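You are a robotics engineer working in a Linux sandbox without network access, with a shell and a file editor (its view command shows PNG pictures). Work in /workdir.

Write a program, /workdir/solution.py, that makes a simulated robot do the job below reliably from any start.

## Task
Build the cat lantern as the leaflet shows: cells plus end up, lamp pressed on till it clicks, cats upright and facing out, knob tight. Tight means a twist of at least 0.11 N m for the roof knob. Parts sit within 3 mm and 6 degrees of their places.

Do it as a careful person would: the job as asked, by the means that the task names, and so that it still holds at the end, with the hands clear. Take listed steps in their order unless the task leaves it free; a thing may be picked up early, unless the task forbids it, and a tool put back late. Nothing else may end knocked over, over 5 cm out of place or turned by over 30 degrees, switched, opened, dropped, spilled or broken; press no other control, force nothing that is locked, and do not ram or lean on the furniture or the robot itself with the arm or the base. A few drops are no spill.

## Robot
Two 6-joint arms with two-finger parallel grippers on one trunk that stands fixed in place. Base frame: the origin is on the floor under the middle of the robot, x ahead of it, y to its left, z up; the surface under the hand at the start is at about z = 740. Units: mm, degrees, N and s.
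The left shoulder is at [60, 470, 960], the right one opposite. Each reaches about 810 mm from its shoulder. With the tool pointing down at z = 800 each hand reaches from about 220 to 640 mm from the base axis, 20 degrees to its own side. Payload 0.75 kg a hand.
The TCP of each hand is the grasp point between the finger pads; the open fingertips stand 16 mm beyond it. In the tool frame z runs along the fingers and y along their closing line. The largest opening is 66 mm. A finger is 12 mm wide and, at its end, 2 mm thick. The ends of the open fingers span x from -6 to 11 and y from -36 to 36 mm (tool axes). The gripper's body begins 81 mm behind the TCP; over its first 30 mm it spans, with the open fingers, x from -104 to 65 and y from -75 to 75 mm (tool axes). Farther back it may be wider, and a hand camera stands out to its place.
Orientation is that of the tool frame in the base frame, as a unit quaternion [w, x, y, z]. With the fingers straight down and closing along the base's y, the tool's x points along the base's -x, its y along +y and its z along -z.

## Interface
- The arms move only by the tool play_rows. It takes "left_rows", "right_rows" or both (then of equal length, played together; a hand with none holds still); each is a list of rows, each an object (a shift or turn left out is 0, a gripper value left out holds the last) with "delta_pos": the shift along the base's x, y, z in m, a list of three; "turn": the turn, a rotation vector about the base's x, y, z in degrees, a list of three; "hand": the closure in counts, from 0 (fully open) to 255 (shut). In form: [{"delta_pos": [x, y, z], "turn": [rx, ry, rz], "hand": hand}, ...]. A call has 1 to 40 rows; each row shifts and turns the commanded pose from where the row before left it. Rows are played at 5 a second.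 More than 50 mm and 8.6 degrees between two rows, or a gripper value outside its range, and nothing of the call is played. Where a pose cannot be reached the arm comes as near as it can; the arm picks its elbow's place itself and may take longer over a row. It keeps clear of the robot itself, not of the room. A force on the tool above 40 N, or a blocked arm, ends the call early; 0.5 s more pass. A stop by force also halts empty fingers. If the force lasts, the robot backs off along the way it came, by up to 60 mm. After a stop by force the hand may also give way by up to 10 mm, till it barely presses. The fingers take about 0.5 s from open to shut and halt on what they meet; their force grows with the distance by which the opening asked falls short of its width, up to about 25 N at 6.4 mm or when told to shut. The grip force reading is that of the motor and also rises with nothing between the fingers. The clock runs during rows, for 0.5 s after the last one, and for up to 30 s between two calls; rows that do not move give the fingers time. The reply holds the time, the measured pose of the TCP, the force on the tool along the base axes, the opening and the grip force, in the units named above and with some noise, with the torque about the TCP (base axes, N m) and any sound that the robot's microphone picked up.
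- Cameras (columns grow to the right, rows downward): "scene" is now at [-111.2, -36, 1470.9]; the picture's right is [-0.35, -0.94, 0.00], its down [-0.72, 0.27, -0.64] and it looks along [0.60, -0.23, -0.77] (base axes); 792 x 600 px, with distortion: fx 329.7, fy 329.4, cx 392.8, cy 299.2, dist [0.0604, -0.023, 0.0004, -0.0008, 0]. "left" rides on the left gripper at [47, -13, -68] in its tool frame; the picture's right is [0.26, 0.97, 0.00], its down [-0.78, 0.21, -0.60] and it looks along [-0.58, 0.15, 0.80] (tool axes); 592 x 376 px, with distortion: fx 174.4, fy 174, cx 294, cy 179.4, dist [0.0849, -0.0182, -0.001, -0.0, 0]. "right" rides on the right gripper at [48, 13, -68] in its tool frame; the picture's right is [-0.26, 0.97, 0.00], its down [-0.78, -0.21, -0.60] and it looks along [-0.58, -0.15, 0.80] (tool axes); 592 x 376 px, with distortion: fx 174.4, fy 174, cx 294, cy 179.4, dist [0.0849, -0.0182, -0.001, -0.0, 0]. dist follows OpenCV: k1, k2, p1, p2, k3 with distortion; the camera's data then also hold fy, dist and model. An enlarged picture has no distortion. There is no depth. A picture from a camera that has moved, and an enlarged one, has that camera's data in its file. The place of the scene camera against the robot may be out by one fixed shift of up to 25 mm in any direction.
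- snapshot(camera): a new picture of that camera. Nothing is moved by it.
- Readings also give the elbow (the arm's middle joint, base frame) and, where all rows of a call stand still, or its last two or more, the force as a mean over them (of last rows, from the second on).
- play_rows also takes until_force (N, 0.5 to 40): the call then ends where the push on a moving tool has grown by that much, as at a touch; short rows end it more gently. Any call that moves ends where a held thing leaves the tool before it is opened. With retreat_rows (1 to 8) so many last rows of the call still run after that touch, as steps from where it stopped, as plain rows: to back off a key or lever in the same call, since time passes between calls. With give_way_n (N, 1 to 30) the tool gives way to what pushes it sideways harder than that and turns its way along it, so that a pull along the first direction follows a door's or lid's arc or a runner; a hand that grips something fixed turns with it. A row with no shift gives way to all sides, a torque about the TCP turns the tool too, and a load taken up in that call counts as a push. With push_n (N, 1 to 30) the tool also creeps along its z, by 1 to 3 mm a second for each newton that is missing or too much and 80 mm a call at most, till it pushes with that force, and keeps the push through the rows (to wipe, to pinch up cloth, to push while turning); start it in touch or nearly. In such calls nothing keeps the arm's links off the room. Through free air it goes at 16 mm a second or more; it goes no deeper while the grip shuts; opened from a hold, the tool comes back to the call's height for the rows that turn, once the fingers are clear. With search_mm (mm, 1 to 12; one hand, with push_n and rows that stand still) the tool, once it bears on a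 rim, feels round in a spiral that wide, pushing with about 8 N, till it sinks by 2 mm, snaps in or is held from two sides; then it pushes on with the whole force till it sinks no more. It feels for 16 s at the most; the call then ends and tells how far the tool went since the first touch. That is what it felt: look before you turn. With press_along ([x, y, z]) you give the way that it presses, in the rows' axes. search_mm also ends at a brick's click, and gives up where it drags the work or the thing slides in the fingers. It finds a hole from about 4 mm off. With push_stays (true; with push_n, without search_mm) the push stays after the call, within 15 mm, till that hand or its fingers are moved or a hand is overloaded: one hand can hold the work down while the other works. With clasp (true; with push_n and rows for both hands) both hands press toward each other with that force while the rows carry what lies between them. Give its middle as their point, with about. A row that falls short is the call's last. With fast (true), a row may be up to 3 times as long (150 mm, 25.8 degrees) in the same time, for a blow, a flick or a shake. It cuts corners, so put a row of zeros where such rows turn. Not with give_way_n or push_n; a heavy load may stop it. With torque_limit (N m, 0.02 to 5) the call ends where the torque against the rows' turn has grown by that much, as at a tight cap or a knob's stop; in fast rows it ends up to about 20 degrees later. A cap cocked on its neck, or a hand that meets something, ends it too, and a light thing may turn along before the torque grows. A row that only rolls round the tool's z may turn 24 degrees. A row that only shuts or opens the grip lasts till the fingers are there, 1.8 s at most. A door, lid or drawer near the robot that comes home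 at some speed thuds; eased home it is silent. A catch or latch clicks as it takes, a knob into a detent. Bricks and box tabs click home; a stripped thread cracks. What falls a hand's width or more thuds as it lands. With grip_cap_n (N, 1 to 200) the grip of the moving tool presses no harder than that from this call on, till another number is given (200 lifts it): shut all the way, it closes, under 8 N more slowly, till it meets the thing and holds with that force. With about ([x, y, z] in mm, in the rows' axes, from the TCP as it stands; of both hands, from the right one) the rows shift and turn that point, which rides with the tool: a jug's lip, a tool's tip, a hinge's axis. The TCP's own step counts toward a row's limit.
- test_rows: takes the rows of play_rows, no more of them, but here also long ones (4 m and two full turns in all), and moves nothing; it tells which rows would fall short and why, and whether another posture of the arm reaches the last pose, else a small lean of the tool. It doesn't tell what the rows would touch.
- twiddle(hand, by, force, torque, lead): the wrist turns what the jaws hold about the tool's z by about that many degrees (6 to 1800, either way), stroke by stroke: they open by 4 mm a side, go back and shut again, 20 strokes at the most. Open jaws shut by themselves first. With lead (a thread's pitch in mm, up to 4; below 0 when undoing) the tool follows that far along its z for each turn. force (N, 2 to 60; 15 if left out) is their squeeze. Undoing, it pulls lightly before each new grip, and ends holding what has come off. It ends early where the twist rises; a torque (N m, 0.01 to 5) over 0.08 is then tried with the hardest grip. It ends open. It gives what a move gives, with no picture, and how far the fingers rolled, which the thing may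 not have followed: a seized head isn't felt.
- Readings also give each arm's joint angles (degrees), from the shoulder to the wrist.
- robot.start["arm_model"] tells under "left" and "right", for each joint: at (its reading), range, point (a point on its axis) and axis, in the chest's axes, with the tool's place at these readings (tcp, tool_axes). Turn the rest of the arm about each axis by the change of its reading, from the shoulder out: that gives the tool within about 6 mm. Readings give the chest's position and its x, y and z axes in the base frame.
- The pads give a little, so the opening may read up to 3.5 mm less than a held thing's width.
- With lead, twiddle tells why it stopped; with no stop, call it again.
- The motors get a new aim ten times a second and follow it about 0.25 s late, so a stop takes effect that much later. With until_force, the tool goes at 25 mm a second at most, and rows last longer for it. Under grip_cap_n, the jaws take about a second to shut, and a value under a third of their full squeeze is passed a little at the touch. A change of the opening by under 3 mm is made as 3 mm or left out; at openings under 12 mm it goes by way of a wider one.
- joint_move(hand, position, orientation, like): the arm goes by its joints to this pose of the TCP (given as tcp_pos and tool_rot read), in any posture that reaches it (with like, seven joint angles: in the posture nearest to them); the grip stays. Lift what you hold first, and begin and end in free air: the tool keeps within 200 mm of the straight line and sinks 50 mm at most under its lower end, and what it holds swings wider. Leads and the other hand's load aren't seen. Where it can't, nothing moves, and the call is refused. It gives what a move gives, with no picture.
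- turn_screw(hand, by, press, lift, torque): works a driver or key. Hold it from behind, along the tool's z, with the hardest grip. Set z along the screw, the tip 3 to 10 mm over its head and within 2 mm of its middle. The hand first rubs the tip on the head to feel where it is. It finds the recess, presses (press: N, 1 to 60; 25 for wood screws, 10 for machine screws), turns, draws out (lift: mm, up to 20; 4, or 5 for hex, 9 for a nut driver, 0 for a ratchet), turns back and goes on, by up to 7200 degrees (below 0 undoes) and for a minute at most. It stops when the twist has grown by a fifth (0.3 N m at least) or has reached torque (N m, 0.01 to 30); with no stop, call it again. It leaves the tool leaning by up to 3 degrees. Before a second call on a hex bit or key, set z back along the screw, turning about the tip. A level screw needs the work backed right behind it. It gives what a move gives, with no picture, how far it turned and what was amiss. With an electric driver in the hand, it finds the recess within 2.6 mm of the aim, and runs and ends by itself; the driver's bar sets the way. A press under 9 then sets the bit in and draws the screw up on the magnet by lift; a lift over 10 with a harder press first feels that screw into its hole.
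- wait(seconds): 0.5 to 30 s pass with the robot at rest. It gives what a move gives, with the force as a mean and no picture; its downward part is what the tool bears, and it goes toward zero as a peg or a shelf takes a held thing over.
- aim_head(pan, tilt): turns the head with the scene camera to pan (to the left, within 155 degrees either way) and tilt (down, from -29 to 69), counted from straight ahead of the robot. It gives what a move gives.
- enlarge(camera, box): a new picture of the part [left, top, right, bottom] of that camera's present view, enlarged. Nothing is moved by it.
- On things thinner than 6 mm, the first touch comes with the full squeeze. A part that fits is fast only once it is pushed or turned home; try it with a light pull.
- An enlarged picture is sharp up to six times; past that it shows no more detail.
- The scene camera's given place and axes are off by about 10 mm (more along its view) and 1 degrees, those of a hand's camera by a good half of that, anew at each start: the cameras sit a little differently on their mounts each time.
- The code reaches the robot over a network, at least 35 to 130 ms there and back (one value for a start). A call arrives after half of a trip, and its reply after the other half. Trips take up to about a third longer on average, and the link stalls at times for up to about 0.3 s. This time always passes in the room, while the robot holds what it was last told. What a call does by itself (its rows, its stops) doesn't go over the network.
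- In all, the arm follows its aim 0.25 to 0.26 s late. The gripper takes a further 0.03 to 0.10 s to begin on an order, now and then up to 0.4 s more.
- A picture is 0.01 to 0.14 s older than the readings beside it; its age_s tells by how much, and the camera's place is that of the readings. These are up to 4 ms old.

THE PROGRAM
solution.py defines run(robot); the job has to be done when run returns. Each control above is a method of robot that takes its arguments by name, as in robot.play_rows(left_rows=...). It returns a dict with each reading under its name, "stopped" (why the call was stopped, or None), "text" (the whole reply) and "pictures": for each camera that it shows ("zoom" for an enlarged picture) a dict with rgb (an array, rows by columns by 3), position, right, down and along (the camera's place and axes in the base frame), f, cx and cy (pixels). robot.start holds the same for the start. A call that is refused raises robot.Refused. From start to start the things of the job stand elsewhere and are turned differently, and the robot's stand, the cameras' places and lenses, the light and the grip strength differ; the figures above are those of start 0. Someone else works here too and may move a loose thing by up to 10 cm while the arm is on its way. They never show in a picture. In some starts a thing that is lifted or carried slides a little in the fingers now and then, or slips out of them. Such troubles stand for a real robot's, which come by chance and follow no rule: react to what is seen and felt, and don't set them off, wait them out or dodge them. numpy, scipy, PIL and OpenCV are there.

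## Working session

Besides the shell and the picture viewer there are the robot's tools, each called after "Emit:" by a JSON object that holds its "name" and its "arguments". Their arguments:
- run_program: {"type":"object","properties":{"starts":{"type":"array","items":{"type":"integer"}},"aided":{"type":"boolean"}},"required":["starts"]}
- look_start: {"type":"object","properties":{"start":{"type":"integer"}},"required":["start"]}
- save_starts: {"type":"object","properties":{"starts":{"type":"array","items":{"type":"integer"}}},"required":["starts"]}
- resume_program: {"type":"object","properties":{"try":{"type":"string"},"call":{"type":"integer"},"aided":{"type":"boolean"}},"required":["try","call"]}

Start 0 reads:
t: 0.0
left_tcp_pos: [357.5, 215.7, 1019.9]
left_tool_rot: [-0.006, 0.002, 1.0, 0.005]
left_ft_force: [-0.2, -0.4, -0.9]
left_torque: [0.0, -0.05, -0.01]
left_gripper_width: 66.0
left_finger_force: 0.0
left_joint angles: [40.5, 7.2, 0.0, 88.7, 0.0, 85.1, 40.3]
left_elbow: [132.9, 407.0, 1250.0]
right_tcp_pos: [334.8, -112.4, 1049.8]
right_tool_rot: [-0.004, -0.003, 1.0, -0.005]
right_ft_force: [-0.5, -0.2, 0.1]
right_torque: [-0.02, 0.0, 0.0]
right_gripper_width: 66.0
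right_finger_force: 0.1
right_joint angles: [52.5, 19.2, 0.0, 65.8, 0.0, 95.8, 52.1]
right_elbow: [153.9, -346.9, 1224.0]
chest position: [0.0, -0.1, 960.0]
chest axes: [[1.0, 0.0, 0.0], [0.0, 1.0, 0.0], [0.0, 0.0, 1.0]]
head pan, tilt: [-20.6, 50.3]
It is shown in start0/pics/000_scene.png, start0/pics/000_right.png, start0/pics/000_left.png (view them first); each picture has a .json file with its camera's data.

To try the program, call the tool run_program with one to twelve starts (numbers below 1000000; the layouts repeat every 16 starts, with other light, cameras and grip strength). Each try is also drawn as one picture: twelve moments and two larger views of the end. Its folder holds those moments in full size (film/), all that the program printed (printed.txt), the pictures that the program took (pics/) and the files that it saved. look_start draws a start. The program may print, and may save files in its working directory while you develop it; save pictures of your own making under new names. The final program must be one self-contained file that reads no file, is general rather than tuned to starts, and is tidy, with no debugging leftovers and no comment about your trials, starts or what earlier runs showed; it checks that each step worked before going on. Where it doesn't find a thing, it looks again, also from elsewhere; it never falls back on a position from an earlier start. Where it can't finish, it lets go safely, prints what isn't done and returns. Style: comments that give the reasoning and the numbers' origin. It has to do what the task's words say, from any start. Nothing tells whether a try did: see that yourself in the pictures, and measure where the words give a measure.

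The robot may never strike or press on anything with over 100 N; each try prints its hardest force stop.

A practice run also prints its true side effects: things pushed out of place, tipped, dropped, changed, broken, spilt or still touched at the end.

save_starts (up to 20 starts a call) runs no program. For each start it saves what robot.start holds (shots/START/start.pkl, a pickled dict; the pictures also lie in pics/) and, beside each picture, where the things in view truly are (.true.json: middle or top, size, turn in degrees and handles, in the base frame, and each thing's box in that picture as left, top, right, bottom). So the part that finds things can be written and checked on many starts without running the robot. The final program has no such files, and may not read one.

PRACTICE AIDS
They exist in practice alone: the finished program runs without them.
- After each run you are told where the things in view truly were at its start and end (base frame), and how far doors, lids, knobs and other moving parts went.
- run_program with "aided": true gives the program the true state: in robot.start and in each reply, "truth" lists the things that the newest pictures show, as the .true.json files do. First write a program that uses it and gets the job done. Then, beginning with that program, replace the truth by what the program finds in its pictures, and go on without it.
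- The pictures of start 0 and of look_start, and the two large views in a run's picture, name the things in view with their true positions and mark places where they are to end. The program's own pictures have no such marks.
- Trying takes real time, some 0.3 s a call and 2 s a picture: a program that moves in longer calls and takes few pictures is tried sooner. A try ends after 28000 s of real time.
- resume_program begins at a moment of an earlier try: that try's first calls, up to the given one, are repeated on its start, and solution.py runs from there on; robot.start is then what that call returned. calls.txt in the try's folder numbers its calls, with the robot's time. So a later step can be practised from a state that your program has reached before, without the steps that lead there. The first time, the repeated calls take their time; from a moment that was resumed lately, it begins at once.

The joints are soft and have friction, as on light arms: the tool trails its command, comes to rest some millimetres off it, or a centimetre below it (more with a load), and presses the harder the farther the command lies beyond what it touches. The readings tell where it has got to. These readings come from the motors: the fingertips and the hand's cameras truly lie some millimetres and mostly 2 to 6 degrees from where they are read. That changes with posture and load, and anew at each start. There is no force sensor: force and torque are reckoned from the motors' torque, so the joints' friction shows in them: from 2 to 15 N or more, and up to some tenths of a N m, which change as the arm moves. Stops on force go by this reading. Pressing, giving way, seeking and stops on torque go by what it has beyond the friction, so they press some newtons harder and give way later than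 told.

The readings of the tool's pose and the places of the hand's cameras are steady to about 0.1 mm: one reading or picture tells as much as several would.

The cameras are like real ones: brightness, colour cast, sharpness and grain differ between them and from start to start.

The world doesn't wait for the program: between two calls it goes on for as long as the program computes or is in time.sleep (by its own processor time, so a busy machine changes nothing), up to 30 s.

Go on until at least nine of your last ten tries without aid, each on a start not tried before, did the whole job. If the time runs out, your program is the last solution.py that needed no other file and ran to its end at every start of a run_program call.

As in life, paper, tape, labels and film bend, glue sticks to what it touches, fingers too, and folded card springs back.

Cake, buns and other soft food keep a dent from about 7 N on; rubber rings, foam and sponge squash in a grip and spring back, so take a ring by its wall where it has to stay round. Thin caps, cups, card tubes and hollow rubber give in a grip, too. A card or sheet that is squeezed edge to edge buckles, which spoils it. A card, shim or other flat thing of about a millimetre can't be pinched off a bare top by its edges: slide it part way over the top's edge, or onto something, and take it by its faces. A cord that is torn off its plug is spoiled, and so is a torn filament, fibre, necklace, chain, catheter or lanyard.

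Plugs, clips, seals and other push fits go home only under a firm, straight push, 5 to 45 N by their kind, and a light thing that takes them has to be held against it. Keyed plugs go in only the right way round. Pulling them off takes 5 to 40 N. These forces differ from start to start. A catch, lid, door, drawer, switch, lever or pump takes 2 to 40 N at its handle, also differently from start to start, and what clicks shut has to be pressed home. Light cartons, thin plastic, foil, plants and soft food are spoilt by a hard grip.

```bash
cd /workdir; ls -laR . | head -50; cat start0/pics/*.json; nproc; free -g; python3 -c "import cv2, scipy, numpy; print(cv2.__version__, scipy.__version__, numpy.__version__)"
```

```text
.:
total 16
drwxr-xr-x  4 agent agent 4096 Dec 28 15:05 .
drwxr-xr-x 22 root  root  4096 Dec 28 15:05 ..
drwxr-xr-x  2 agent agent 4096 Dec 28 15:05 pics
drwxr-xr-x  3 agent agent 4096 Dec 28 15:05 start0

./pics:
total 8
drwxr-xr-x 2 agent agent 4096 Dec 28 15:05 .
drwxr-xr-x 4 agent agent 4096 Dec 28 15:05 ..

./start0:
total 12
drwxr-xr-x 3 agent agent 4096 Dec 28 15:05 .
drwxr-xr-x 4 agent agent 4096 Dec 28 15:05 ..
drwxr-xr-x 2 agent agent 4096 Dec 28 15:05 pics

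./start0/pics:
total 1380
drwxr-xr-x 2 agent agent   4096 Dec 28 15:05 .
drwxr-xr-x 3 agent agent   4096 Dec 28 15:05 ..
-rw-r--r-- 1 agent agent    271 Jan  1  1970 000_left.json
-rw-r--r-- 1 agent agent 332370 Jan  1  1970 000_left.png
-rw-r--r-- 1 agent agent    273 Jan  1  1970 000_right.json
-rw-r--r-- 1 agent agent 307827 Jan  1  1970 000_right.png
-rw-r--r-- 1 agent agent    276 Jan  1  1970 000_scene.json
-rw-r--r-- 1 agent agent 741868 Jan  1  1970 000_scene.png
{"position": [310.4, 202.5, 1088.5], "right": [-0.2524, 0.9675, 0.0153], "down": [0.7849, 0.1954, 0.588], "along": [0.5658, 0.1605, -0.8088], "f": 174.4, "cx": 294.0, "cy": 179.4, "fy": 174.0, "dist": [0.0849, -0.0182, -0.001, -0.0, 0], "model": "radial", "age_s": 0.041}{"position": [288.0, -99.2, 1118.5], "right": [0.2518, 0.9677, -0.0125], "down": [0.7823, -0.1959, 0.5913], "along": [0.5697, -0.1587, -0.8064], "f": 174.4, "cx": 294.0, "cy": 179.4, "fy": 174.0, "dist": [0.0849, -0.0182, -0.001, -0.0, 0], "model": "radial", "age_s": 0.02}{"position": [-111.2, -36.0, 1470.9], "right": [-0.3527, -0.9358, 0.0], "down": [-0.7199, 0.2713, -0.6388], "along": [0.5978, -0.2253, -0.7694], "f": 329.7, "cx": 392.8, "cy": 299.2, "fy": 329.4, "dist": [0.0604, -0.023, 0.0004, -0.0008, 0], "model": "radial", "age_s": 0.029}2
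               total        used        free      shared  buff/cache   available
Mem:               3           0           3           0           0           3
Swap:              0           0           0
4.12.0 1.16.1 2.3.5
```

View /workdir/start0/pics/000_scene.png

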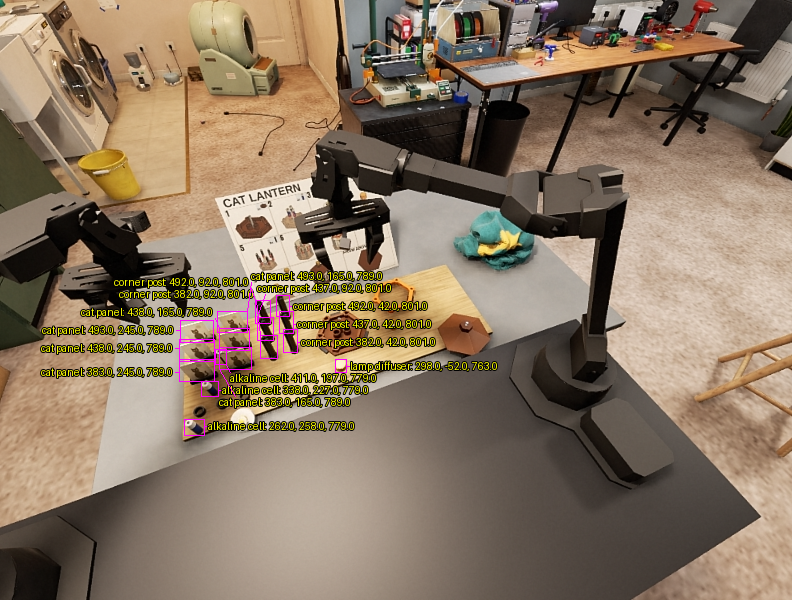

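View /workdir/start0/pics/000_right.png

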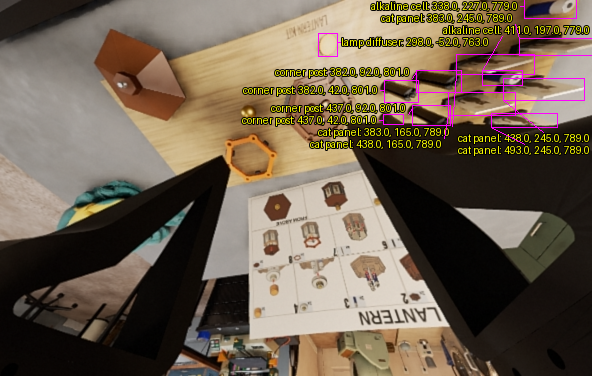

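View /workdir/start0/pics/000_left.png

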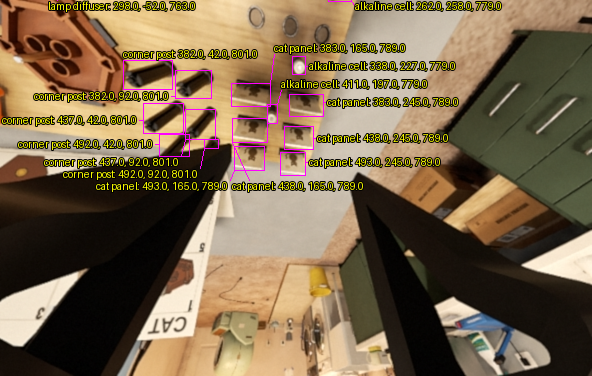

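Emit:
{"name": "save_starts", "arguments": {"starts": [0,1,2,3,4,5,6,7,8,9,10,11,12,13,14,15]}}

```text
shots/0: start.pkl, pics/000_scene.true.json, pics/000_right.true.json, pics/000_left.true.json
shots/1: start.pkl, pics/000_scene.true.json, pics/000_right.true.json, pics/000_left.true.json
shots/2: start.pkl, pics/000_scene.true.json, pics/000_right.true.json, pics/000_left.true.json
shots/3: start.pkl, pics/000_scene.true.json, pics/000_right.true.json, pics/000_left.true.json
shots/4: start.pkl, pics/000_scene.true.json, pics/000_right.true.json, pics/000_left.true.json
shots/5: start.pkl, pics/000_scene.true.json, pics/000_right.true.json, pics/000_left.true.json
shots/6: start.pkl, pics/000_scene.true.json, pics/000_right.true.json, pics/000_left.true.json
shots/7: start.pkl, pics/000_scene.true.json, pics/000_right.true.json, pics/000_left.true.json
shots/8: start.pkl, pics/000_scene.true.json, pics/000_right.true.json, pics/000_left.true.json
shots/9: start.pkl, pics/000_scene.true.json, pics/000_right.true.json, pics/000_left.true.json
shots/10: start.pkl, pics/000_scene.true.json, pics/000_right.true.json, pics/000_left.true.json
shots/11: start.pkl, pics/000_scene.true.json, pics/000_right.true.json, pics/000_left.true.json
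shots/12: start.pkl, pics/000_scene.true.json, pics/000_right.true.json, pics/000_left.true.json
shots/13: start.pkl, pics/000_scene.true.json, pics/000_right.true.json, pics/000_left.true.json
shots/14: start.pkl, pics/000_scene.true.json, pics/000_right.true.json, pics/000_left.true.json
shots/15: start.pkl, pics/000_scene.true.json, pics/000_right.true.json, pics/000_left.true.json
```

```bash
cd /workdir; ls -R shots | head -30; cat shots/0/pics/*scene*.true.json
```

```text
shots:
0
1
10
11
12
13
14
15
2
3
4
5
6
7
8
9

shots/0:
pics
start.pkl

shots/0/pics:
000_left.json
000_left.png
000_left.true.json
000_right.json
000_right.png
000_right.true.json
000_scene.json
{"time_s": 0.0, "things": [{"name": "alkaline cell", "centre": [262.0, 258.0, 779.0], "size": [14.0, 14.0, 50.0], "yaw": -111.0, "tilt": 0, "foot_top_z": [754.0, 804.0], "box": [184, 419, 204, 435]}, {"name": "alkaline cell", "centre": [338.0, 227.0, 779.0], "size": [14.0, 14.0, 50.0], "yaw": -43.0, "tilt": 0, "foot_top_z": [754.0, 804.0], "box": [201, 381, 218, 396]}, {"name": "alkaline cell", "centre": [411.0, 197.0, 779.0], "size": [14.0, 14.0, 50.0], "yaw": 80.0, "tilt": 0, "foot_top_z": [754.0, 804.0], "box": [215, 349, 226, 364]}, {"name": "lamp diffuser", "centre": [298.0, -52.0, 763.0], "size": [27.0, 27.0, 18.0], "yaw": -141.0, "tilt": 0, "foot_top_z": [754.0, 772.0], "box": [335, 359, 346, 372]}, {"name": "corner post", "centre": [382.0, 92.0, 801.0], "size": [17.0, 17.0, 90.0], "yaw": -90.0, "tilt": 0, "foot_top_z": [755.0, 846.0], "box": [260, 335, 277, 358]}, {"name": "corner post", "centre": [382.0, 42.0, 801.0], "size": [17.0, 17.0, 90.0], "yaw": -90.0, "tilt": 0, "foot_top_z": [755.0, 846.0], "box": [283, 329, 297, 352]}, {"name": "corner post", "centre": [437.0, 92.0, 801.0], "size": [17.0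, 17.0, 90.0], "yaw": -90.0, "tilt": 0, "foot_top_z": [755.0, 846.0], "box": [257, 317, 273, 340]}, {"name": "corner post", "centre": [437.0, 42.0, 801.0], "size": [17.0, 17.0, 90.0], "yaw": -90.0, "tilt": 0, "foot_top_z": [755.0, 846.0], "box": [279, 311, 293, 333]}, {"name": "corner post", "centre": [492.0, 92.0, 801.0], "size": [17.0, 17.0, 90.0], "yaw": -90.0, "tilt": 0, "foot_top_z": [755.0, 846.0], "box": [255, 300, 270, 323]}, {"name": "corner post", "centre": [492.0, 42.0, 801.0], "size": [17.0, 17.0, 90.0], "yaw": -90.0, "tilt": 0, "foot_top_z": [755.0, 846.0], "box": [276, 295, 289, 316]}, {"name": "cat panel", "centre": [383.0, 245.0, 789.0], "size": [46.0, 3.0, 71.0], "yaw": -90.0, "tilt": 2, "foot_top_z": [754.0, 825.0], "box": [179, 359, 214, 381]}, {"name": "cat panel", "centre": [383.0, 165.0, 789.0], "size": [46.0, 3.0, 71.0], "yaw": -90.0, "tilt": 2, "foot_top_z": [754.0, 825.0], "box": [219, 347, 251, 369]}, {"name": "cat panel", "centre": [438.0, 245.0, 789.0], "size": [46.0, 3.0, 71.0], "yaw": -90.0, "tilt": 2, "foot_top_z": [754.0, 825.0], "box": [179, 339, 214, 361]}, {"name": "cat panel", "centre": [438.0, 165.0, 789.0], "size": [46.0, 3.0, 71.0], "yaw": -90.0, "tilt": 2, "foot_top_z": [754.0, 825.0], "box": [219, 328, 249, 350]}, {"name": "cat panel", "centre": [493.0, 245.0, 789.0], "size": [46.0, 3.0, 71.0], "yaw": -90.0, "tilt": 2, "foot_top_z": [754.0, 825.0], "box": [180, 320, 213, 342]}, {"name": "cat panel", "centre": [493.0, 165.0, 789.0], "size": [46.0, 3.0, 71.0], "yaw": -90.0, "tilt": 2, "foot_top_z": [754.0, 825.0], "box": [217, 311, 247, 332]}]}
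```

```bash
cd /workdir; cat > show_truth.py <<'E'
import json,sys,pickle
for s in range(16):
    seen={}
    for c in ['scene','right','left']:
        d=json.load(open(f'shots/{s}/pics/000_{c}.true.json'))
        for t in d['things']:
            seen[(t['name'],tuple(t.get('centre',t.get('top',[]))))]=t
    st=pickle.load(open(f'shots/{s}/start.pkl','rb'))
    print('==',s,st['left_tcp_pos'],st['right_tcp_pos'],st.get('head pan, tilt'), st.get('chest position'))
    for k,t in sorted(seen.items()):
        print('  ',{a:b for a,b in t.items() if a!='box'})
E
python3 show_truth.py | head -120; python3 -c "
import pickle
st=pickle.load(open('shots/0/start.pkl','rb'))
for k,v in st.items():
    if k!='pictures': print(k,':',v)
print({k:(v if k!='rgb' else v.shape) for k,v in st['pictures']['left'].items()})
"
```

```text
== 0 [357.5, 215.7, 1019.9] [334.8, -112.4, 1049.8] [-20.6, 50.3] [0.0, -0.1, 960.0]
   {'name': 'alkaline cell', 'centre': [262.0, 258.0, 779.0], 'size': [14.0, 14.0, 50.0], 'yaw': -111.0, 'tilt': 0, 'foot_top_z': [754.0, 804.0]}
   {'name': 'alkaline cell', 'centre': [338.0, 227.0, 779.0], 'size': [14.0, 14.0, 50.0], 'yaw': -43.0, 'tilt': 0, 'foot_top_z': [754.0, 804.0]}
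   {'name': 'alkaline cell', 'centre': [411.0, 197.0, 779.0], 'size': [14.0, 14.0, 50.0], 'yaw': 80.0, 'tilt': 0, 'foot_top_z': [754.0, 804.0]}
   {'name': 'cat panel', 'centre': [383.0, 165.0, 789.0], 'size': [46.0, 3.0, 71.0], 'yaw': -90.0, 'tilt': 2, 'foot_top_z': [754.0, 825.0]}
   {'name': 'cat panel', 'centre': [383.0, 245.0, 789.0], 'size': [46.0, 3.0, 71.0], 'yaw': -90.0, 'tilt': 2, 'foot_top_z': [754.0, 825.0]}
   {'name': 'cat panel', 'centre': [438.0, 165.0, 789.0], 'size': [46.0, 3.0, 71.0], 'yaw': -90.0, 'tilt': 2, 'foot_top_z': [754.0, 825.0]}
   {'name': 'cat panel', 'centre': [438.0, 245.0, 789.0], 'size': [46.0, 3.0, 71.0], 'yaw': -90.0, 'tilt': 2, 'foot_top_z': [754.0, 825.0]}
   {'name': 'cat panel', 'centre': [493.0, 165.0, 789.0], 'size': [46.0, 3.0, 71.0], 'yaw': -90.0, 'tilt': 2, 'foot_top_z': [754.0, 825.0]}
   {'name': 'cat panel', 'centre': [493.0, 245.0, 789.0], 'size': [46.0, 3.0, 71.0], 'yaw': -90.0, 'tilt': 2, 'foot_top_z': [754.0, 825.0]}
   {'name': 'corner post', 'centre': [382.0, 42.0, 801.0], 'size': [17.0, 17.0, 90.0], 'yaw': -90.0, 'tilt': 0, 'foot_top_z': [755.0, 846.0]}
   {'name': 'corner post', 'centre': [382.0, 92.0, 801.0], 'size': [17.0, 17.0, 90.0], 'yaw': -90.0, 'tilt': 0, 'foot_top_z': [755.0, 846.0]}
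   {'name': 'corner post', 'centre': [437.0, 42.0, 801.0], 'size': [17.0, 17.0, 90.0], 'yaw': -90.0, 'tilt': 0, 'foot_top_z': [755.0, 846.0]}
   {'name': 'corner post', 'centre': [437.0, 92.0, 801.0], 'size': [17.0, 17.0, 90.0], 'yaw': -90.0, 'tilt': 0, 'foot_top_z': [755.0, 846.0]}
   {'name': 'corner post', 'centre': [492.0, 42.0, 801.0], 'size': [17.0, 17.0, 90.0], 'yaw': -90.0, 'tilt': 0, 'foot_top_z': [755.0, 846.0]}
   {'name': 'corner post', 'centre': [492.0, 92.0, 801.0], 'size': [17.0, 17.0, 90.0], 'yaw': -90.0, 'tilt': 0, 'foot_top_z': [755.0, 846.0]}
   {'name': 'lamp diffuser', 'centre': [298.0, -52.0, 763.0], 'size': [27.0, 27.0, 18.0], 'yaw': -141.0, 'tilt': 0, 'foot_top_z': [754.0, 772.0]}
== 1 [372.6, 187.9, 999.3] [272.6, -93.4, 1065.1] [5.6, 62.2] [-0.0, -0.2, 960.0]
   {'name': 'alkaline cell', 'centre': [358.0, 266.0, 747.0], 'size': [14.0, 14.0, 50.0], 'yaw': 180.0, 'tilt': 90, 'foot_top_z': [739.0, 755.0]}
   {'name': 'alkaline cell', 'centre': [434.0, 150.0, 779.0], 'size': [14.0, 14.0, 50.0], 'yaw': 111.0, 'tilt': 0, 'foot_top_z': [754.0, 804.0]}
   {'name': 'alkaline cell', 'centre': [458.0, 84.0, 779.0], 'size': [14.0, 14.0, 50.0], 'yaw': 178.0, 'tilt': 0, 'foot_top_z': [754.0, 804.0]}
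   {'name': 'cat panel', 'centre': [483.0, 115.0, 789.0], 'size': [46.0, 3.0, 71.0], 'yaw': -90.0, 'tilt': 2, 'foot_top_z': [754.0, 825.0]}
   {'name': 'cat panel', 'centre': [483.0, 195.0, 789.0], 'size': [46.0, 3.0, 71.0], 'yaw': -90.0, 'tilt': 2, 'foot_top_z': [754.0, 825.0]}
   {'name': 'cat panel', 'centre': [538.0, 115.0, 789.0], 'size': [46.0, 3.0, 71.0], 'yaw': -90.0, 'tilt': 2, 'foot_top_z': [754.0, 825.0]}
   {'name': 'cat panel', 'centre': [538.0, 195.0, 789.0], 'size': [46.0, 3.0, 71.0], 'yaw': -90.0, 'tilt': 2, 'foot_top_z': [754.0, 825.0]}
   {'name': 'cat panel', 'centre': [593.0, 115.0, 789.0], 'size': [46.0, 3.0, 71.0], 'yaw': -90.0, 'tilt': 2, 'foot_top_z': [754.0, 825.0]}
   {'name': 'cat panel', 'centre': [593.0, 195.0, 789.0], 'size': [46.0, 3.0, 71.0], 'yaw': -90.0, 'tilt': 2, 'foot_top_z': [754.0, 825.0]}
   {'name': 'corner post', 'centre': [482.0, -8.0, 801.0], 'size': [17.0, 17.0, 90.0], 'yaw': -90.0, 'tilt': 0, 'foot_top_z': [755.0, 846.0]}
   {'name': 'corner post', 'centre': [482.0, 42.0, 801.0], 'size': [17.0, 17.0, 90.0], 'yaw': -90.0, 'tilt': 0, 'foot_top_z': [755.0, 846.0]}
   {'name': 'corner post', 'centre': [537.0, -8.0, 801.0], 'size': [17.0, 17.0, 90.0], 'yaw': -90.0, 'tilt': 0, 'foot_top_z': [755.0, 846.0]}
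   {'name': 'corner post', 'centre': [537.0, 42.0, 801.0], 'size': [17.0, 17.0, 90.0], 'yaw': -90.0, 'tilt': 0, 'foot_top_z': [755.0, 846.0]}
   {'name': 'corner post', 'centre': [592.0, -8.0, 801.0], 'size': [17.0, 17.0, 90.0], 'yaw': -90.0, 'tilt': 0, 'foot_top_z': [755.0, 846.0]}
   {'name': 'corner post', 'centre': [592.0, 42.0, 801.0], 'size': [17.0, 17.0, 90.0], 'yaw': -90.0, 'tilt': 0, 'foot_top_z': [755.0, 846.0]}
   {'name': 'lamp diffuser', 'centre': [449.0, 289.0, 749.0], 'size': [27.0, 27.0, 18.0], 'yaw': -128.0, 'tilt': 180, 'foot_top_z': [740.0, 758.0]}
== 2 [313.1, 163.4, 1048.9] [392.9, -139.5, 966.0] [-1.6, 60.7] [-0.0, -0.1, 960.1]
   {'name': 'alkaline cell', 'centre': [396.0, 316.0, 747.0], 'size': [14.0, 14.0, 50.0], 'yaw': 1.0, 'tilt': 90, 'foot_top_z': [739.0, 755.0]}
   {'name': 'alkaline cell', 'centre': [430.0, 144.0, 779.0], 'size': [14.0, 14.0, 50.0], 'yaw': -179.0, 'tilt': 0, 'foot_top_z': [754.0, 804.0]}
   {'name': 'alkaline cell', 'centre': [441.0, 223.0, 779.0], 'size': [14.0, 14.0, 50.0], 'yaw': 26.0, 'tilt': 0, 'foot_top_z': [754.0, 804.0]}
   {'name': 'cat panel', 'centre': [483.0, 165.0, 789.0], 'size': [46.0, 3.0, 71.0], 'yaw': -90.0, 'tilt': 2, 'foot_top_z': [754.0, 825.0]}
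   {'name': 'cat panel', 'centre': [483.0, 245.0, 789.0], 'size': [46.0, 3.0, 71.0], 'yaw': -90.0, 'tilt': 2, 'foot_top_z': [754.0, 825.0]}
   {'name': 'cat panel', 'centre': [538.0, 165.0, 789.0], 'size': [46.0, 3.0, 71.0], 'yaw': -90.0, 'tilt': 2, 'foot_top_z': [754.0, 825.0]}
   {'name': 'cat panel', 'centre': [538.0, 245.0, 789.0], 'size': [46.0, 3.0, 71.0], 'yaw': -90.0, 'tilt': 2, 'foot_top_z': [754.0, 825.0]}
   {'name': 'cat panel', 'centre': [593.0, 165.0, 789.0], 'size': [46.0, 3.0, 71.0], 'yaw': -90.0, 'tilt': 2, 'foot_top_z': [754.0, 825.0]}
   {'name': 'cat panel', 'centre': [593.0, 245.0, 789.0], 'size': [46.0, 3.0, 71.0], 'yaw': -90.0, 'tilt': 2, 'foot_top_z': [754.0, 825.0]}
   {'name': 'corner post', 'centre': [482.0, 42.0, 801.0], 'size': [17.0, 17.0, 90.0], 'yaw': -90.0, 'tilt': 0, 'foot_top_z': [755.0, 846.0]}
   {'name': 'corner post', 'centre': [482.0, 92.0, 801.0], 'size': [17.0, 17.0, 90.0], 'yaw': -90.0, 'tilt': 0, 'foot_top_z': [755.0, 846.0]}
   {'name': 'corner post', 'centre': [537.0, 42.0, 801.0], 'size': [17.0, 17.0, 90.0], 'yaw': -90.0, 'tilt': 0, 'foot_top_z': [755.0, 846.0]}
   {'name': 'corner post', 'centre': [537.0, 92.0, 801.0], 'size': [17.0, 17.0, 90.0], 'yaw': -90.0, 'tilt': 0, 'foot_top_z': [755.0, 846.0]}
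   {'name': 'corner post', 'centre': [592.0, 42.0, 801.0], 'size': [17.0, 17.0, 90.0], 'yaw': -90.0, 'tilt': 0, 'foot_top_z': [755.0, 846.0]}
   {'name': 'corner post', 'centre': [592.0, 92.0, 801.0], 'size': [17.0, 17.0, 90.0], 'yaw': -90.0, 'tilt': 0, 'foot_top_z': [755.0, 846.0]}
   {'name': 'lamp diffuser', 'centre': [434.0, 64.0, 763.0], 'size': [27.0, 27.0, 18.0], 'yaw': 21.0, 'tilt': 0, 'foot_top_z': [754.0, 772.0]}
== 3 [463.5, 335.2, 989.8] [284.5, -46.8, 1038.7] [-9.5, 60.3] [0.1, 0.0, 960.0]
   {'name': 'alkaline cell', 'centre': [278.0, 332.0, 747.0], 'size': [14.0, 14.0, 50.0], 'yaw': -92.0, 'tilt': 90, 'foot_top_z': [739.0, 755.0]}
   {'name': 'alkaline cell', 'centre': [335.0, 314.0, 779.0], 'size': [14.0, 14.0, 50.0], 'yaw': 32.0, 'tilt': 0, 'foot_top_z': [754.0, 804.0]}
   {'name': 'alkaline cell', 'centre': [403.0, 240.0, 779.0], 'size': [14.0, 14.0, 50.0], 'yaw': -88.0, 'tilt': 0, 'foot_top_z': [754.0, 804.0]}
   {'name': 'cat panel', 'centre': [433.0, 215.0, 789.0], 'size': [46.0, 3.0, 71.0], 'yaw': -90.0, 'tilt': 2, 'foot_top_z': [754.0, 825.0]}
   {'name': 'cat panel', 'centre': [433.0, 295.0, 789.0], 'size': [46.0, 3.0, 71.0], 'yaw': -90.0, 'tilt': 2, 'foot_top_z': [754.0, 825.0]}
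   {'name': 'cat panel', 'centre': [488.0, 215.0, 789.0], 'size': [46.0, 3.0, 71.0], 'yaw': -90.0, 'tilt': 2, 'foot_top_z': [754.0, 825.0]}
   {'name': 'cat panel', 'centre': [488.0, 295.0, 789.0], 'size': [46.0, 3.0, 71.0], 'yaw': -90.0, 'tilt': 2, 'foot_top_z': [754.0, 825.0]}
   {'name': 'cat panel', 'centre': [543.0, 215.0, 789.0], 'size': [46.0, 3.0, 71.0], 'yaw': -90.0, 'tilt': 2, 'foot_top_z': [754.0, 825.0]}
   {'name': 'cat panel', 'centre': [543.0, 295.0, 789.0], 'size': [46.0, 3.0, 71.0], 'yaw': -90.0, 'tilt': 2, 'foot_top_z': [754.0, 825.0]}
   {'name': 'corner post', 'centre': [432.0, 92.0, 801.0], 'size': [17.0, 17.0, 90.0], 'yaw': -90.0, 'tilt': 0, 'foot_top_z': [755.0, 846.0]}
   {'name': 'corner post', 'centre': [432.0, 142.0, 801.0], 'size': [17.0, 17.0, 90.0], 'yaw': -90.0, 'tilt': 0, 'foot_top_z': [755.0, 846.0]}
   {'name': 'corner post', 'centre': [487.0, 92.0, 801.0], 'size': [17.0, 17.0, 90.0], 'yaw': -90.0, 'tilt': 0, 'foot_top_z': [755.0, 846.0]}
   {'name': 'corner post', 'centre': [487.0, 142.0, 801.0], 'size': [17.0, 17.0, 90.0], 'yaw': -90.0, 'tilt': 0, 'foot_top_z': [755.0, 846.0]}
   {'name': 'corner post', 'centre': [542.0, 92.0, 801.0], 'size': [17.0, 17.0, 90.0], 'yaw': -90.0, 'tilt': 0, 'foot_top_z': [755.0, 846.0]}
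   {'name': 'corner post', 'centre': [542.0, 142.0, 801.0], 'size': [17.0, 17.0, 90.0], 'yaw': -90.0, 'tilt': 0, 'foot_top_z': [755.0, 846.0]}
   {'name': 'lamp diffuser', 'centre': [246.0, -121.0, 753.0], 'size': [27.0, 27.0, 18.0], 'yaw': 85.0, 'tilt': 90, 'foot_top_z': [734.0, 772.0]}
== 4 [297.8, 744.8, 1068.6] [334.6, -111.0, 1026.9] [-2.0, 57.2] [-0.1, -0.2, 959.9]
   {'name': 'alkaline cell', 'centre': [378.0, 110.0, 779.0], 'size': [14.0, 14.0, 50.0], 'yaw': 32.0, 'tilt': 0, 'foot_top_z': [754.0, 804.0]}
   {'name': 'alkaline cell', 'centre': [430.0, 225.0, 779.0], 'size': [14.0, 14.0, 50.0], 'yaw': -180.0, 'tilt': 0, 'foot_top_z': [754.0, 804.0]}
   {'name': 'cat panel', 'centre': [483.0, 165.0, 789.0], 'size': [46.0, 3.0, 71.0], 'yaw': -90.0, 'tilt': 2, 'foot_top_z': [754.0, 825.0]}
   {'name': 'cat panel', 'centre': [483.0, 245.0, 789.0], 'size': [46.0, 3.0, 71.0], 'yaw': -90.0, 'tilt': 2, 'foot_top_z': [754.0, 825.0]}
   {'name': 'cat panel', 'centre': [538.0, 165.0, 789.0], 'size': [46.0, 3.0, 71.0], 'yaw': -90.0, 'tilt': 2, 'foot_top_z': [754.0, 825.0]}
   {'name': 'cat panel', 'centre': [538.0, 245.0, 789.0], 'size': [46.0, 3.0, 71.0], 'yaw': -90.0, 'tilt': 2, 'foot_top_z': [754.0, 825.0]}
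   {'name': 'cat panel', 'centre': [593.0, 165.0, 789.0], 'size': [46.0, 3.0, 71.0], 'yaw': -90.0, 'tilt': 2, 'foot_top_z': [754.0, 825.0]}
   {'name': 'cat panel', 'centre': [593.0, 245.0, 789.0], 'size': [46.0, 3.0, 71.0], 'yaw': -90.0, 'tilt': 2, 'foot_top_z': [754.0, 825.0]}
   {'name': 'corner post', 'centre': [482.0, 42.0, 801.0], 'size': [17.0, 17.0, 90.0], 'yaw': -90.0, 'tilt': 0, 'foot_top_z': [755.0, 846.0]}
   {'name': 'corner post', 'centre': [482.0, 92.0, 801.0], 'size': [17.0, 17.0, 90.0], 'yaw': -90.0, 'tilt': 0, 'foot_top_z': [755.0, 846.0]}
   {'name': 'corner post', 'centre': [537.0, 42.0, 801.0], 'size': [17.0, 17.0, 90.0], 'yaw': -90.0, 'tilt': 0, 'foot_top_z': [755.0, 846.0]}
   {'name': 'corner post', 'centre': [537.0, 92.0, 801.0], 'size': [17.0, 17.0, 90.0], 'yaw': -90.0, 'tilt': 0, 'foot_top_z': [755.0, 846.0]}
   {'name': 'corner post', 'centre': [592.0, 42.0, 801.0], 'size': [17.0, 17.0, 90.0], 'yaw': -90.0, 'tilt': 0, 'foot_top_z': [755.0, 846.0]}
   {'name': 'corner post', 'centre': [592.0, 92.0, 801.0], 'size': [17.0, 17.0, 90.0], 'yaw': -90.0, 'tilt': 0, 'foot_top_z': [755.0, 846.0]}
   {'name': 'lamp diffuser', 'centre': [389.0, 190.0, 763.0], 'size': [27.0, 27.0, 18.0], 'yaw': -104.0, 'tilt': 0, 'foot_top_z': [754.0, 772.0]}
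   {'name': 'top frame', 'centre': [556.0, -250.0, 767.0], 'size': [126.0, 112.0, 8.0], 'yaw': -90.0, 'tilt': 0, 'foot_top_z': [763.0, 771.0]}
== 5 [278.6, 75.0, 1089.8] [348.9, -229.9, 1006.1] [-17.5, 61.6] [0.0, -0.1, 960.1]
   {'name': 'alkaline cell', 'centre': [247.0, 170.0, 765.0], 'size': [14.0, 14.0, 50.0], 'yaw': 5.0, 'tilt': 0, 'foot_top_z': [740.0, 790.0]}
   {'name': 'alkaline cell', 'centre': [267.0, -149.0, 779.0], 'size': [14.0, 14.0, 50.0], 'yaw': -145.0, 'tilt': 0, 'foot_top_z': [754.0, 804.0]}
   {'name': 'alkaline cell', 'centre': [337.0, 119.0, 779.0], 'size': [14.0, 14.0, 50.0], 'yaw': 29.0, 'tilt': 0, 'foot_top_z': [754.0, 804.0]}
   {'name': 'cat panel', 'centre': [383.0, 65.0, 789.0], 'size': [46.0, 3.0, 71.0], 'yaw': -90.0, 'tilt': 2, 'foot_top_z': [754.0, 825.0]}
   {'name': 'cat panel', 'centre': [383.0, 145.0, 789.0], 'size': [46.0, 3.0, 71.0], 'yaw': -90.0, 'tilt': 2, 'foot_top_z': [754.0, 825.0]}
   {'name': 'cat panel', 'centre': [438.0, 65.0, 789.0], 'size': [46.0, 3.0, 71.0], 'yaw': -90.0, 'tilt': 2, 'foot_top_z': [754.0, 825.0]}
   {'name': 'cat panel', 'centre': [438.0, 145.0, 789.0], 'size': [46.0, 3.0, 71.0], 'yaw': -90.0, 'tilt': 2, 'foot_top_z': [754.0, 825.0]}
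   {'name': 'cat panel', 'centre': [493.0, 65.0, 789.0], 'size': [46.0, 3.0, 71.0], 'yaw': -90.0, 'tilt': 2, 'foot_top_z': [754.0, 825.0]}
   {'name': 'cat panel', 'centre': [493.0, 145.0, 789.0], 'size': [46.0, 3.0, 71.0], 'yaw': -90.0, 'tilt': 2, 'foot_top_z': [754.0, 825.0]}
   {'name': 'corner post', 'centre': [382.0, -58.0, 801.0], 'size': [17.0, 17.0, 90.0], 'yaw': -90.0, 'tilt': 0, 'foot_top_z': [755.0, 846.0]}
   {'name': 'corner post', 'centre': [382.0, -8.0, 801.0], 'size': [17.0, 17.0, 90.0], 'yaw': -90.0, 'tilt': 0, 'foot_top_z': [755.0, 846.0]}
   {'name': 'corner post', 'centre': [437.0, -58.0, 801.0], 'size': [17.0, 17.0, 90.0], 'yaw': -90.0, 'tilt': 0, 'foot_top_z': [755.0, 846.0]}
   {'name': 'corner post', 'centre': [437.0, -8.0, 801.0], 'size': [17.0, 17.0, 90.0], 'yaw': -90.0, 'tilt': 0, 'foot_top_z': [755.0, 846.0]}
   {'name': 'corner post', 'centre': [492.0, -58.0, 801.0], 'size': [17.0, 17.0, 90.0], 'yaw': -90.0, 'tilt': 0, 'foot_top_z': [755.0, 846.0]}
   {'name': 'corner post', 'centre': [492.0, -8.0, 801.0], 'size': [17.0, 17.0, 90.0], 'yaw': -90.0, 'tilt': 0, 'foot_top_z': [755.0, 846.0]}
   {'name': 'lamp diffuser', 'centre': [345.0, -324.0, 763.0], 'size': [27.0, 27.0, 18.0], 'yaw': 51.0, 'tilt': 0, 'foot_top_z': [754.0, 772.0]}
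== 6 [317.7, 725.6, 1049.8] [334.8, -110.0, 992.0] [-20.2, 44.1] [0.1, 0.0, 960.0]
   {'name': 'alkaline cell', 'centre': [376.0, 249.0, 765.0], 'size': [14.0, 14.0, 50.0], 'yaw': -58.0, 'tilt': 0, 'foot_top_z': [740.0, 790.0]}
   {'name': 'alkaline cell', 'centre': [381.0, 134.0, 779.0], 'size': [14.0, 14.0, 50.0], 'yaw': -95.0, 'tilt': 0, 'foot_top_z': [754.0, 804.0]}
   {'name': 'alkaline cell', 'centre': [448.0, 193.0, 779.0], 'size': [14.0, 14.0, 50.0], 'yaw': 143.0, 'tilt': 0, 'foot_top_z': [754.0, 804.0]}
   {'name': 'cat panel', 'centre': [483.0, 115.0, 789.0], 'size': [46.0, 3.0, 71.0], 'yaw': -90.0, 'tilt': 2, 'foot_top_z': [754.0, 825.0]}
   {'name': 'cat panel', 'centre': [483.0, 195.0, 789.0], 'size': [46.0, 3.0, 71.0], 'yaw': -90.0, 'tilt': 2, 'foot_top_z': [754.0, 825.0]}
   {'name': 'cat panel', 'centre': [538.0, 115.0, 789.0], 'size': [46.0, 3.0, 71.0], 'yaw': -90.0, 'tilt': 2, 'foot_top_z': [754.0, 825.0]}
   {'name': 'cat panel', 'centre': [538.0, 195.0, 789.0], 'size': [46.0, 3.0, 71.0], 'yaw': -90.0, 'tilt': 2, 'foot_top_z': [754.0, 825.0]}
   {'name': 'cat panel', 'centre': [593.0, 115.0, 789.0], 'size': [46.0, 3.0, 71.0], 'yaw': -90.0, 'tilt': 2, 'foot_top_z': [754.0, 825.0]}
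   {'name': 'cat panel', 'centre': [593.0, 195.0, 789.0], 'size': [46.0, 3.0, 71.0], 'yaw': -90.0, 'tilt': 2, 'foot_top_z': [754.0, 825.0]}
   {'name': 'corner post', 'centre': [482.0, -8.0, 801.0], 'size': [17.0, 17.0, 90.0], 'yaw': -90.0, 'tilt': 0, 'foot_top_z': [755.0, 846.0]}
   {'name': 'corner post', 'centre': [482.0, 42.0, 801.0], 'size': [17.0, 17.0, 90.0], 'yaw': -90.0, 'tilt': 0, 'foot_top_z': [755.0, 846.0]}
   {'name': 'corner post', 'centre': [537.0, -8.0, 801.0], 'size': [17.0, 17.0, 90.0], 'yaw': -90.0, 'tilt': 0, 'foot_top_z': [755.0, 846.0]}
   {'name': 'corner post', 'centre': [537.0, 42.0, 801.0], 'size': [17.0, 17.0, 90.0], 'yaw': -90.0, 'tilt': 0, 'foot_top_z': [755.0, 846.0]}
   {'name': 'corner post', 'centre': [592.0, -8.0, 801.0], 'size': [17.0, 17.0, 90.0], 'yaw': -90.0, 'tilt': 0, 'foot_top_z': [755.0, 846.0]}
   {'name': 'corner post', 'centre': [592.0, 42.0, 801.0], 'size': [17.0, 17.0, 90.0], 'yaw': -90.0, 'tilt': 0, 'foot_top_z': [755.0, 846.0]}
   {'name': 'lamp diffuser', 'centre': [393.0, -78.0, 763.0], 'size': [27.0, 27.0, 18.0], 'yaw': 24.0, 'tilt': 0, 'foot_top_z': [754.0, 772.0]}
== 7 [341.4, 86.3, 965.6] [360.1, -210.9, 1013.0] [-7.5, 50.3] [0.1, 0.0, 960.0]
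stopped : None
text : t: 0.0
left_tcp_pos: [357.5, 215.7, 1019.9]
left_tool_rot: [-0.006, 0.002, 1.0, 0.005]
left_ft_force: [-0.2, -0.4, -0.9]
left_torque: [0.0, -0.05, -0.01]
left_gripper_width: 66.0
left_finger_force: 0.0
left_joint angles: [40.5, 7.2, 0.0, 88.7, 0.0, 85.1, 40.3]
left_elbow: [132.9, 407.0, 1250.0]
right_tcp_pos: [334.8, -112.4, 1049.8]
right_tool_rot: [-0.004, -0.003, 1.0, -0.005]
right_ft_force: [-0.5, -0.2, 0.1]
right_torque: [-0.02, 0.0, 0.0]
right_gripper_width: 66.0
right_finger_force: 0.1
right_joint angles: [52.5, 19.2, 0.0, 65.8, 0.0, 95.8, 52.1]
right_elbow: [153.9, -346.9, 1224.0]
chest position: [0.0, -0.1, 960.0]
chest axes: [[1.0, 0.0, 0.0], [0.0, 1.0, 0.0], [0.0, 0.0, 1.0]]
head pan, tilt: [-20.6, 50.3]
t : 0.0
left_tcp_pos : [357.5, 215.7, 1019.9]
left_tool_rot : [-0.006, 0.002, 1.0, 0.005]
left_ft_force : [-0.2, -0.4, -0.9]
left_torque : [0.0, -0.05, -0.01]
left_gripper_width : 66.0
left_finger_force : 0.0
left_joint angles : [40.5, 7.2, 0.0, 88.7, 0.0, 85.1, 40.3]
left_elbow : [132.9, 407.0, 1250.0]
right_tcp_pos : [334.8, -112.4, 1049.8]
right_tool_rot : [-0.004, -0.003, 1.0, -0.005]
right_ft_force : [-0.5, -0.2, 0.1]
right_torque : [-0.02, 0.0, 0.0]
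right_gripper_width : 66.0
right_finger_force : 0.1
right_joint angles : [52.5, 19.2, 0.0, 65.8, 0.0, 95.8, 52.1]
right_elbow : [153.9, -346.9, 1224.0]
chest position : [0.0, -0.1, 960.0]
chest axes : [[1.0, 0.0, 0.0], [0.0, 1.0, 0.0], [0.0, 0.0, 1.0]]
head pan, tilt : [-20.6, 50.3]
arm_model : {'left': {'at': [40.53, 7.15, 0.0, 88.71, 0.03, 85.14, 40.32], 'range': [[-175.0, 175.0], [-104.0, 70.0], [0.0, 0.0], [2.0, 178.0], [-175.0, 175.0], [-105.0, 126.0], [-175.0, 175.0]], 'point': [[60.0, 470.0, -48.0], [60.0, 470.0, 0.0], [60.0, 470.0, 0.0], [133.3, 407.3, 290.2], [284.5, 278.0, 269.8], [360.1, 213.4, 259.6], [358.7, 214.5, 154.9]], 'axis': [[0.0, 0.0, -1.0], [0.6499, 0.7601, 0.0], [0.0, 0.0, 0.0], [0.6499, 0.7601, 0.0], [-0.7561, 0.6465, 0.1021], [0.6498, 0.7601, -0.0005], [0.0136, -0.011, 0.9998]], 'slides': [False, False, False, False, False, False, False], 'tcp': [357.5, 215.6, 59.9], 'tool_axes': [[-0.9999, 0.0028, 0.0129], [0.003, 0.9999, 0.011], [-0.0128, 0.011, -0.9999]]}, 'right': {'at': [52.46, 19.23, 0.0, 65.79, 0.03, 95.81, 52.12], 'range': [[-175.0, 175.0], [-104.0, 70.0], [0.0, 0.0], [2.0, 178.0], [-175.0, 175.0], [-105.0, 126.0], [-175.0, 175.0]], 'point': [[60.0, -470.0, -48.1], [60.0, -470.0, 0.0], [60.0, -470.0, 0.0], [154.5, -347.1, 263.6], [275.9, -189.1, 281.0], [336.6, -110.1, 289.7], [335.6, -111.3, 185.0]], 'axis': [[0.0, 0.0, 1.0], [-0.7929, 0.6093, 0.0], [0.0, 0.0, 0.0], [-0.7929, 0.6093, 0.0], [0.607, 0.7899, 0.0868], [-0.7929, 0.6093, 0.0005], [-0.0092, -0.0111, -0.9999]], 'slides': [False, False, False, False, False, False, False], 'tcp': [334.8, -112.3, 90.0], 'tool_axes': [[-1.0, -0.0051, 0.0085], [-0.0052, 0.9999, -0.0111], [-0.0084, -0.0111, -0.9999]]}}
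{'position': array([ 310.4,  202.5, 1088.5]), 'right': array([-0.2524,  0.9675,  0.0153]), 'down': array([0.7849, 0.1954, 0.588 ]), 'along': array([ 0.5658,  0.1605, -0.8088]), 'f': 174.4, 'cx': 294.0, 'cy': 179.4, 'fy': 174.0, 'dist': array([ 0.0849, -0.0182, -0.001 , -0.    ,  0.    ]), 'model': 'radial', 'age_s': 0.041, 'rgb': (376, 592, 3)}Traceback (most recent call last):
  File "/workdir/show_truth.py", line 11, in <module>
    print('  ',{a:b for a,b in t.items() if a!='box'})
    ~~~~~^^^^^^^^^^^^^^^^^^^^^^^^^^^^^^^^^^^^^^^^^^^^^
BrokenPipeError: [Errno 32] Broken pipe
```

```bash
cd /workdir; python3 -c "
from PIL import Image
for g in range(2):
  W=Image.new('RGB',(1800,1600))
  for i in range(8):
    s=g*8+i
    im=Image.open(f'shots/{s}/pics/000_scene.png').crop((100,160,700,480)).resize((900,480),Image.LANCZOS).crop((0,40,900,440))
    W.paste(im,((i%2)*900,(i//2)*400))
  W.save(f'pics/m{g}.png')
"
```

```text
(no output)
```

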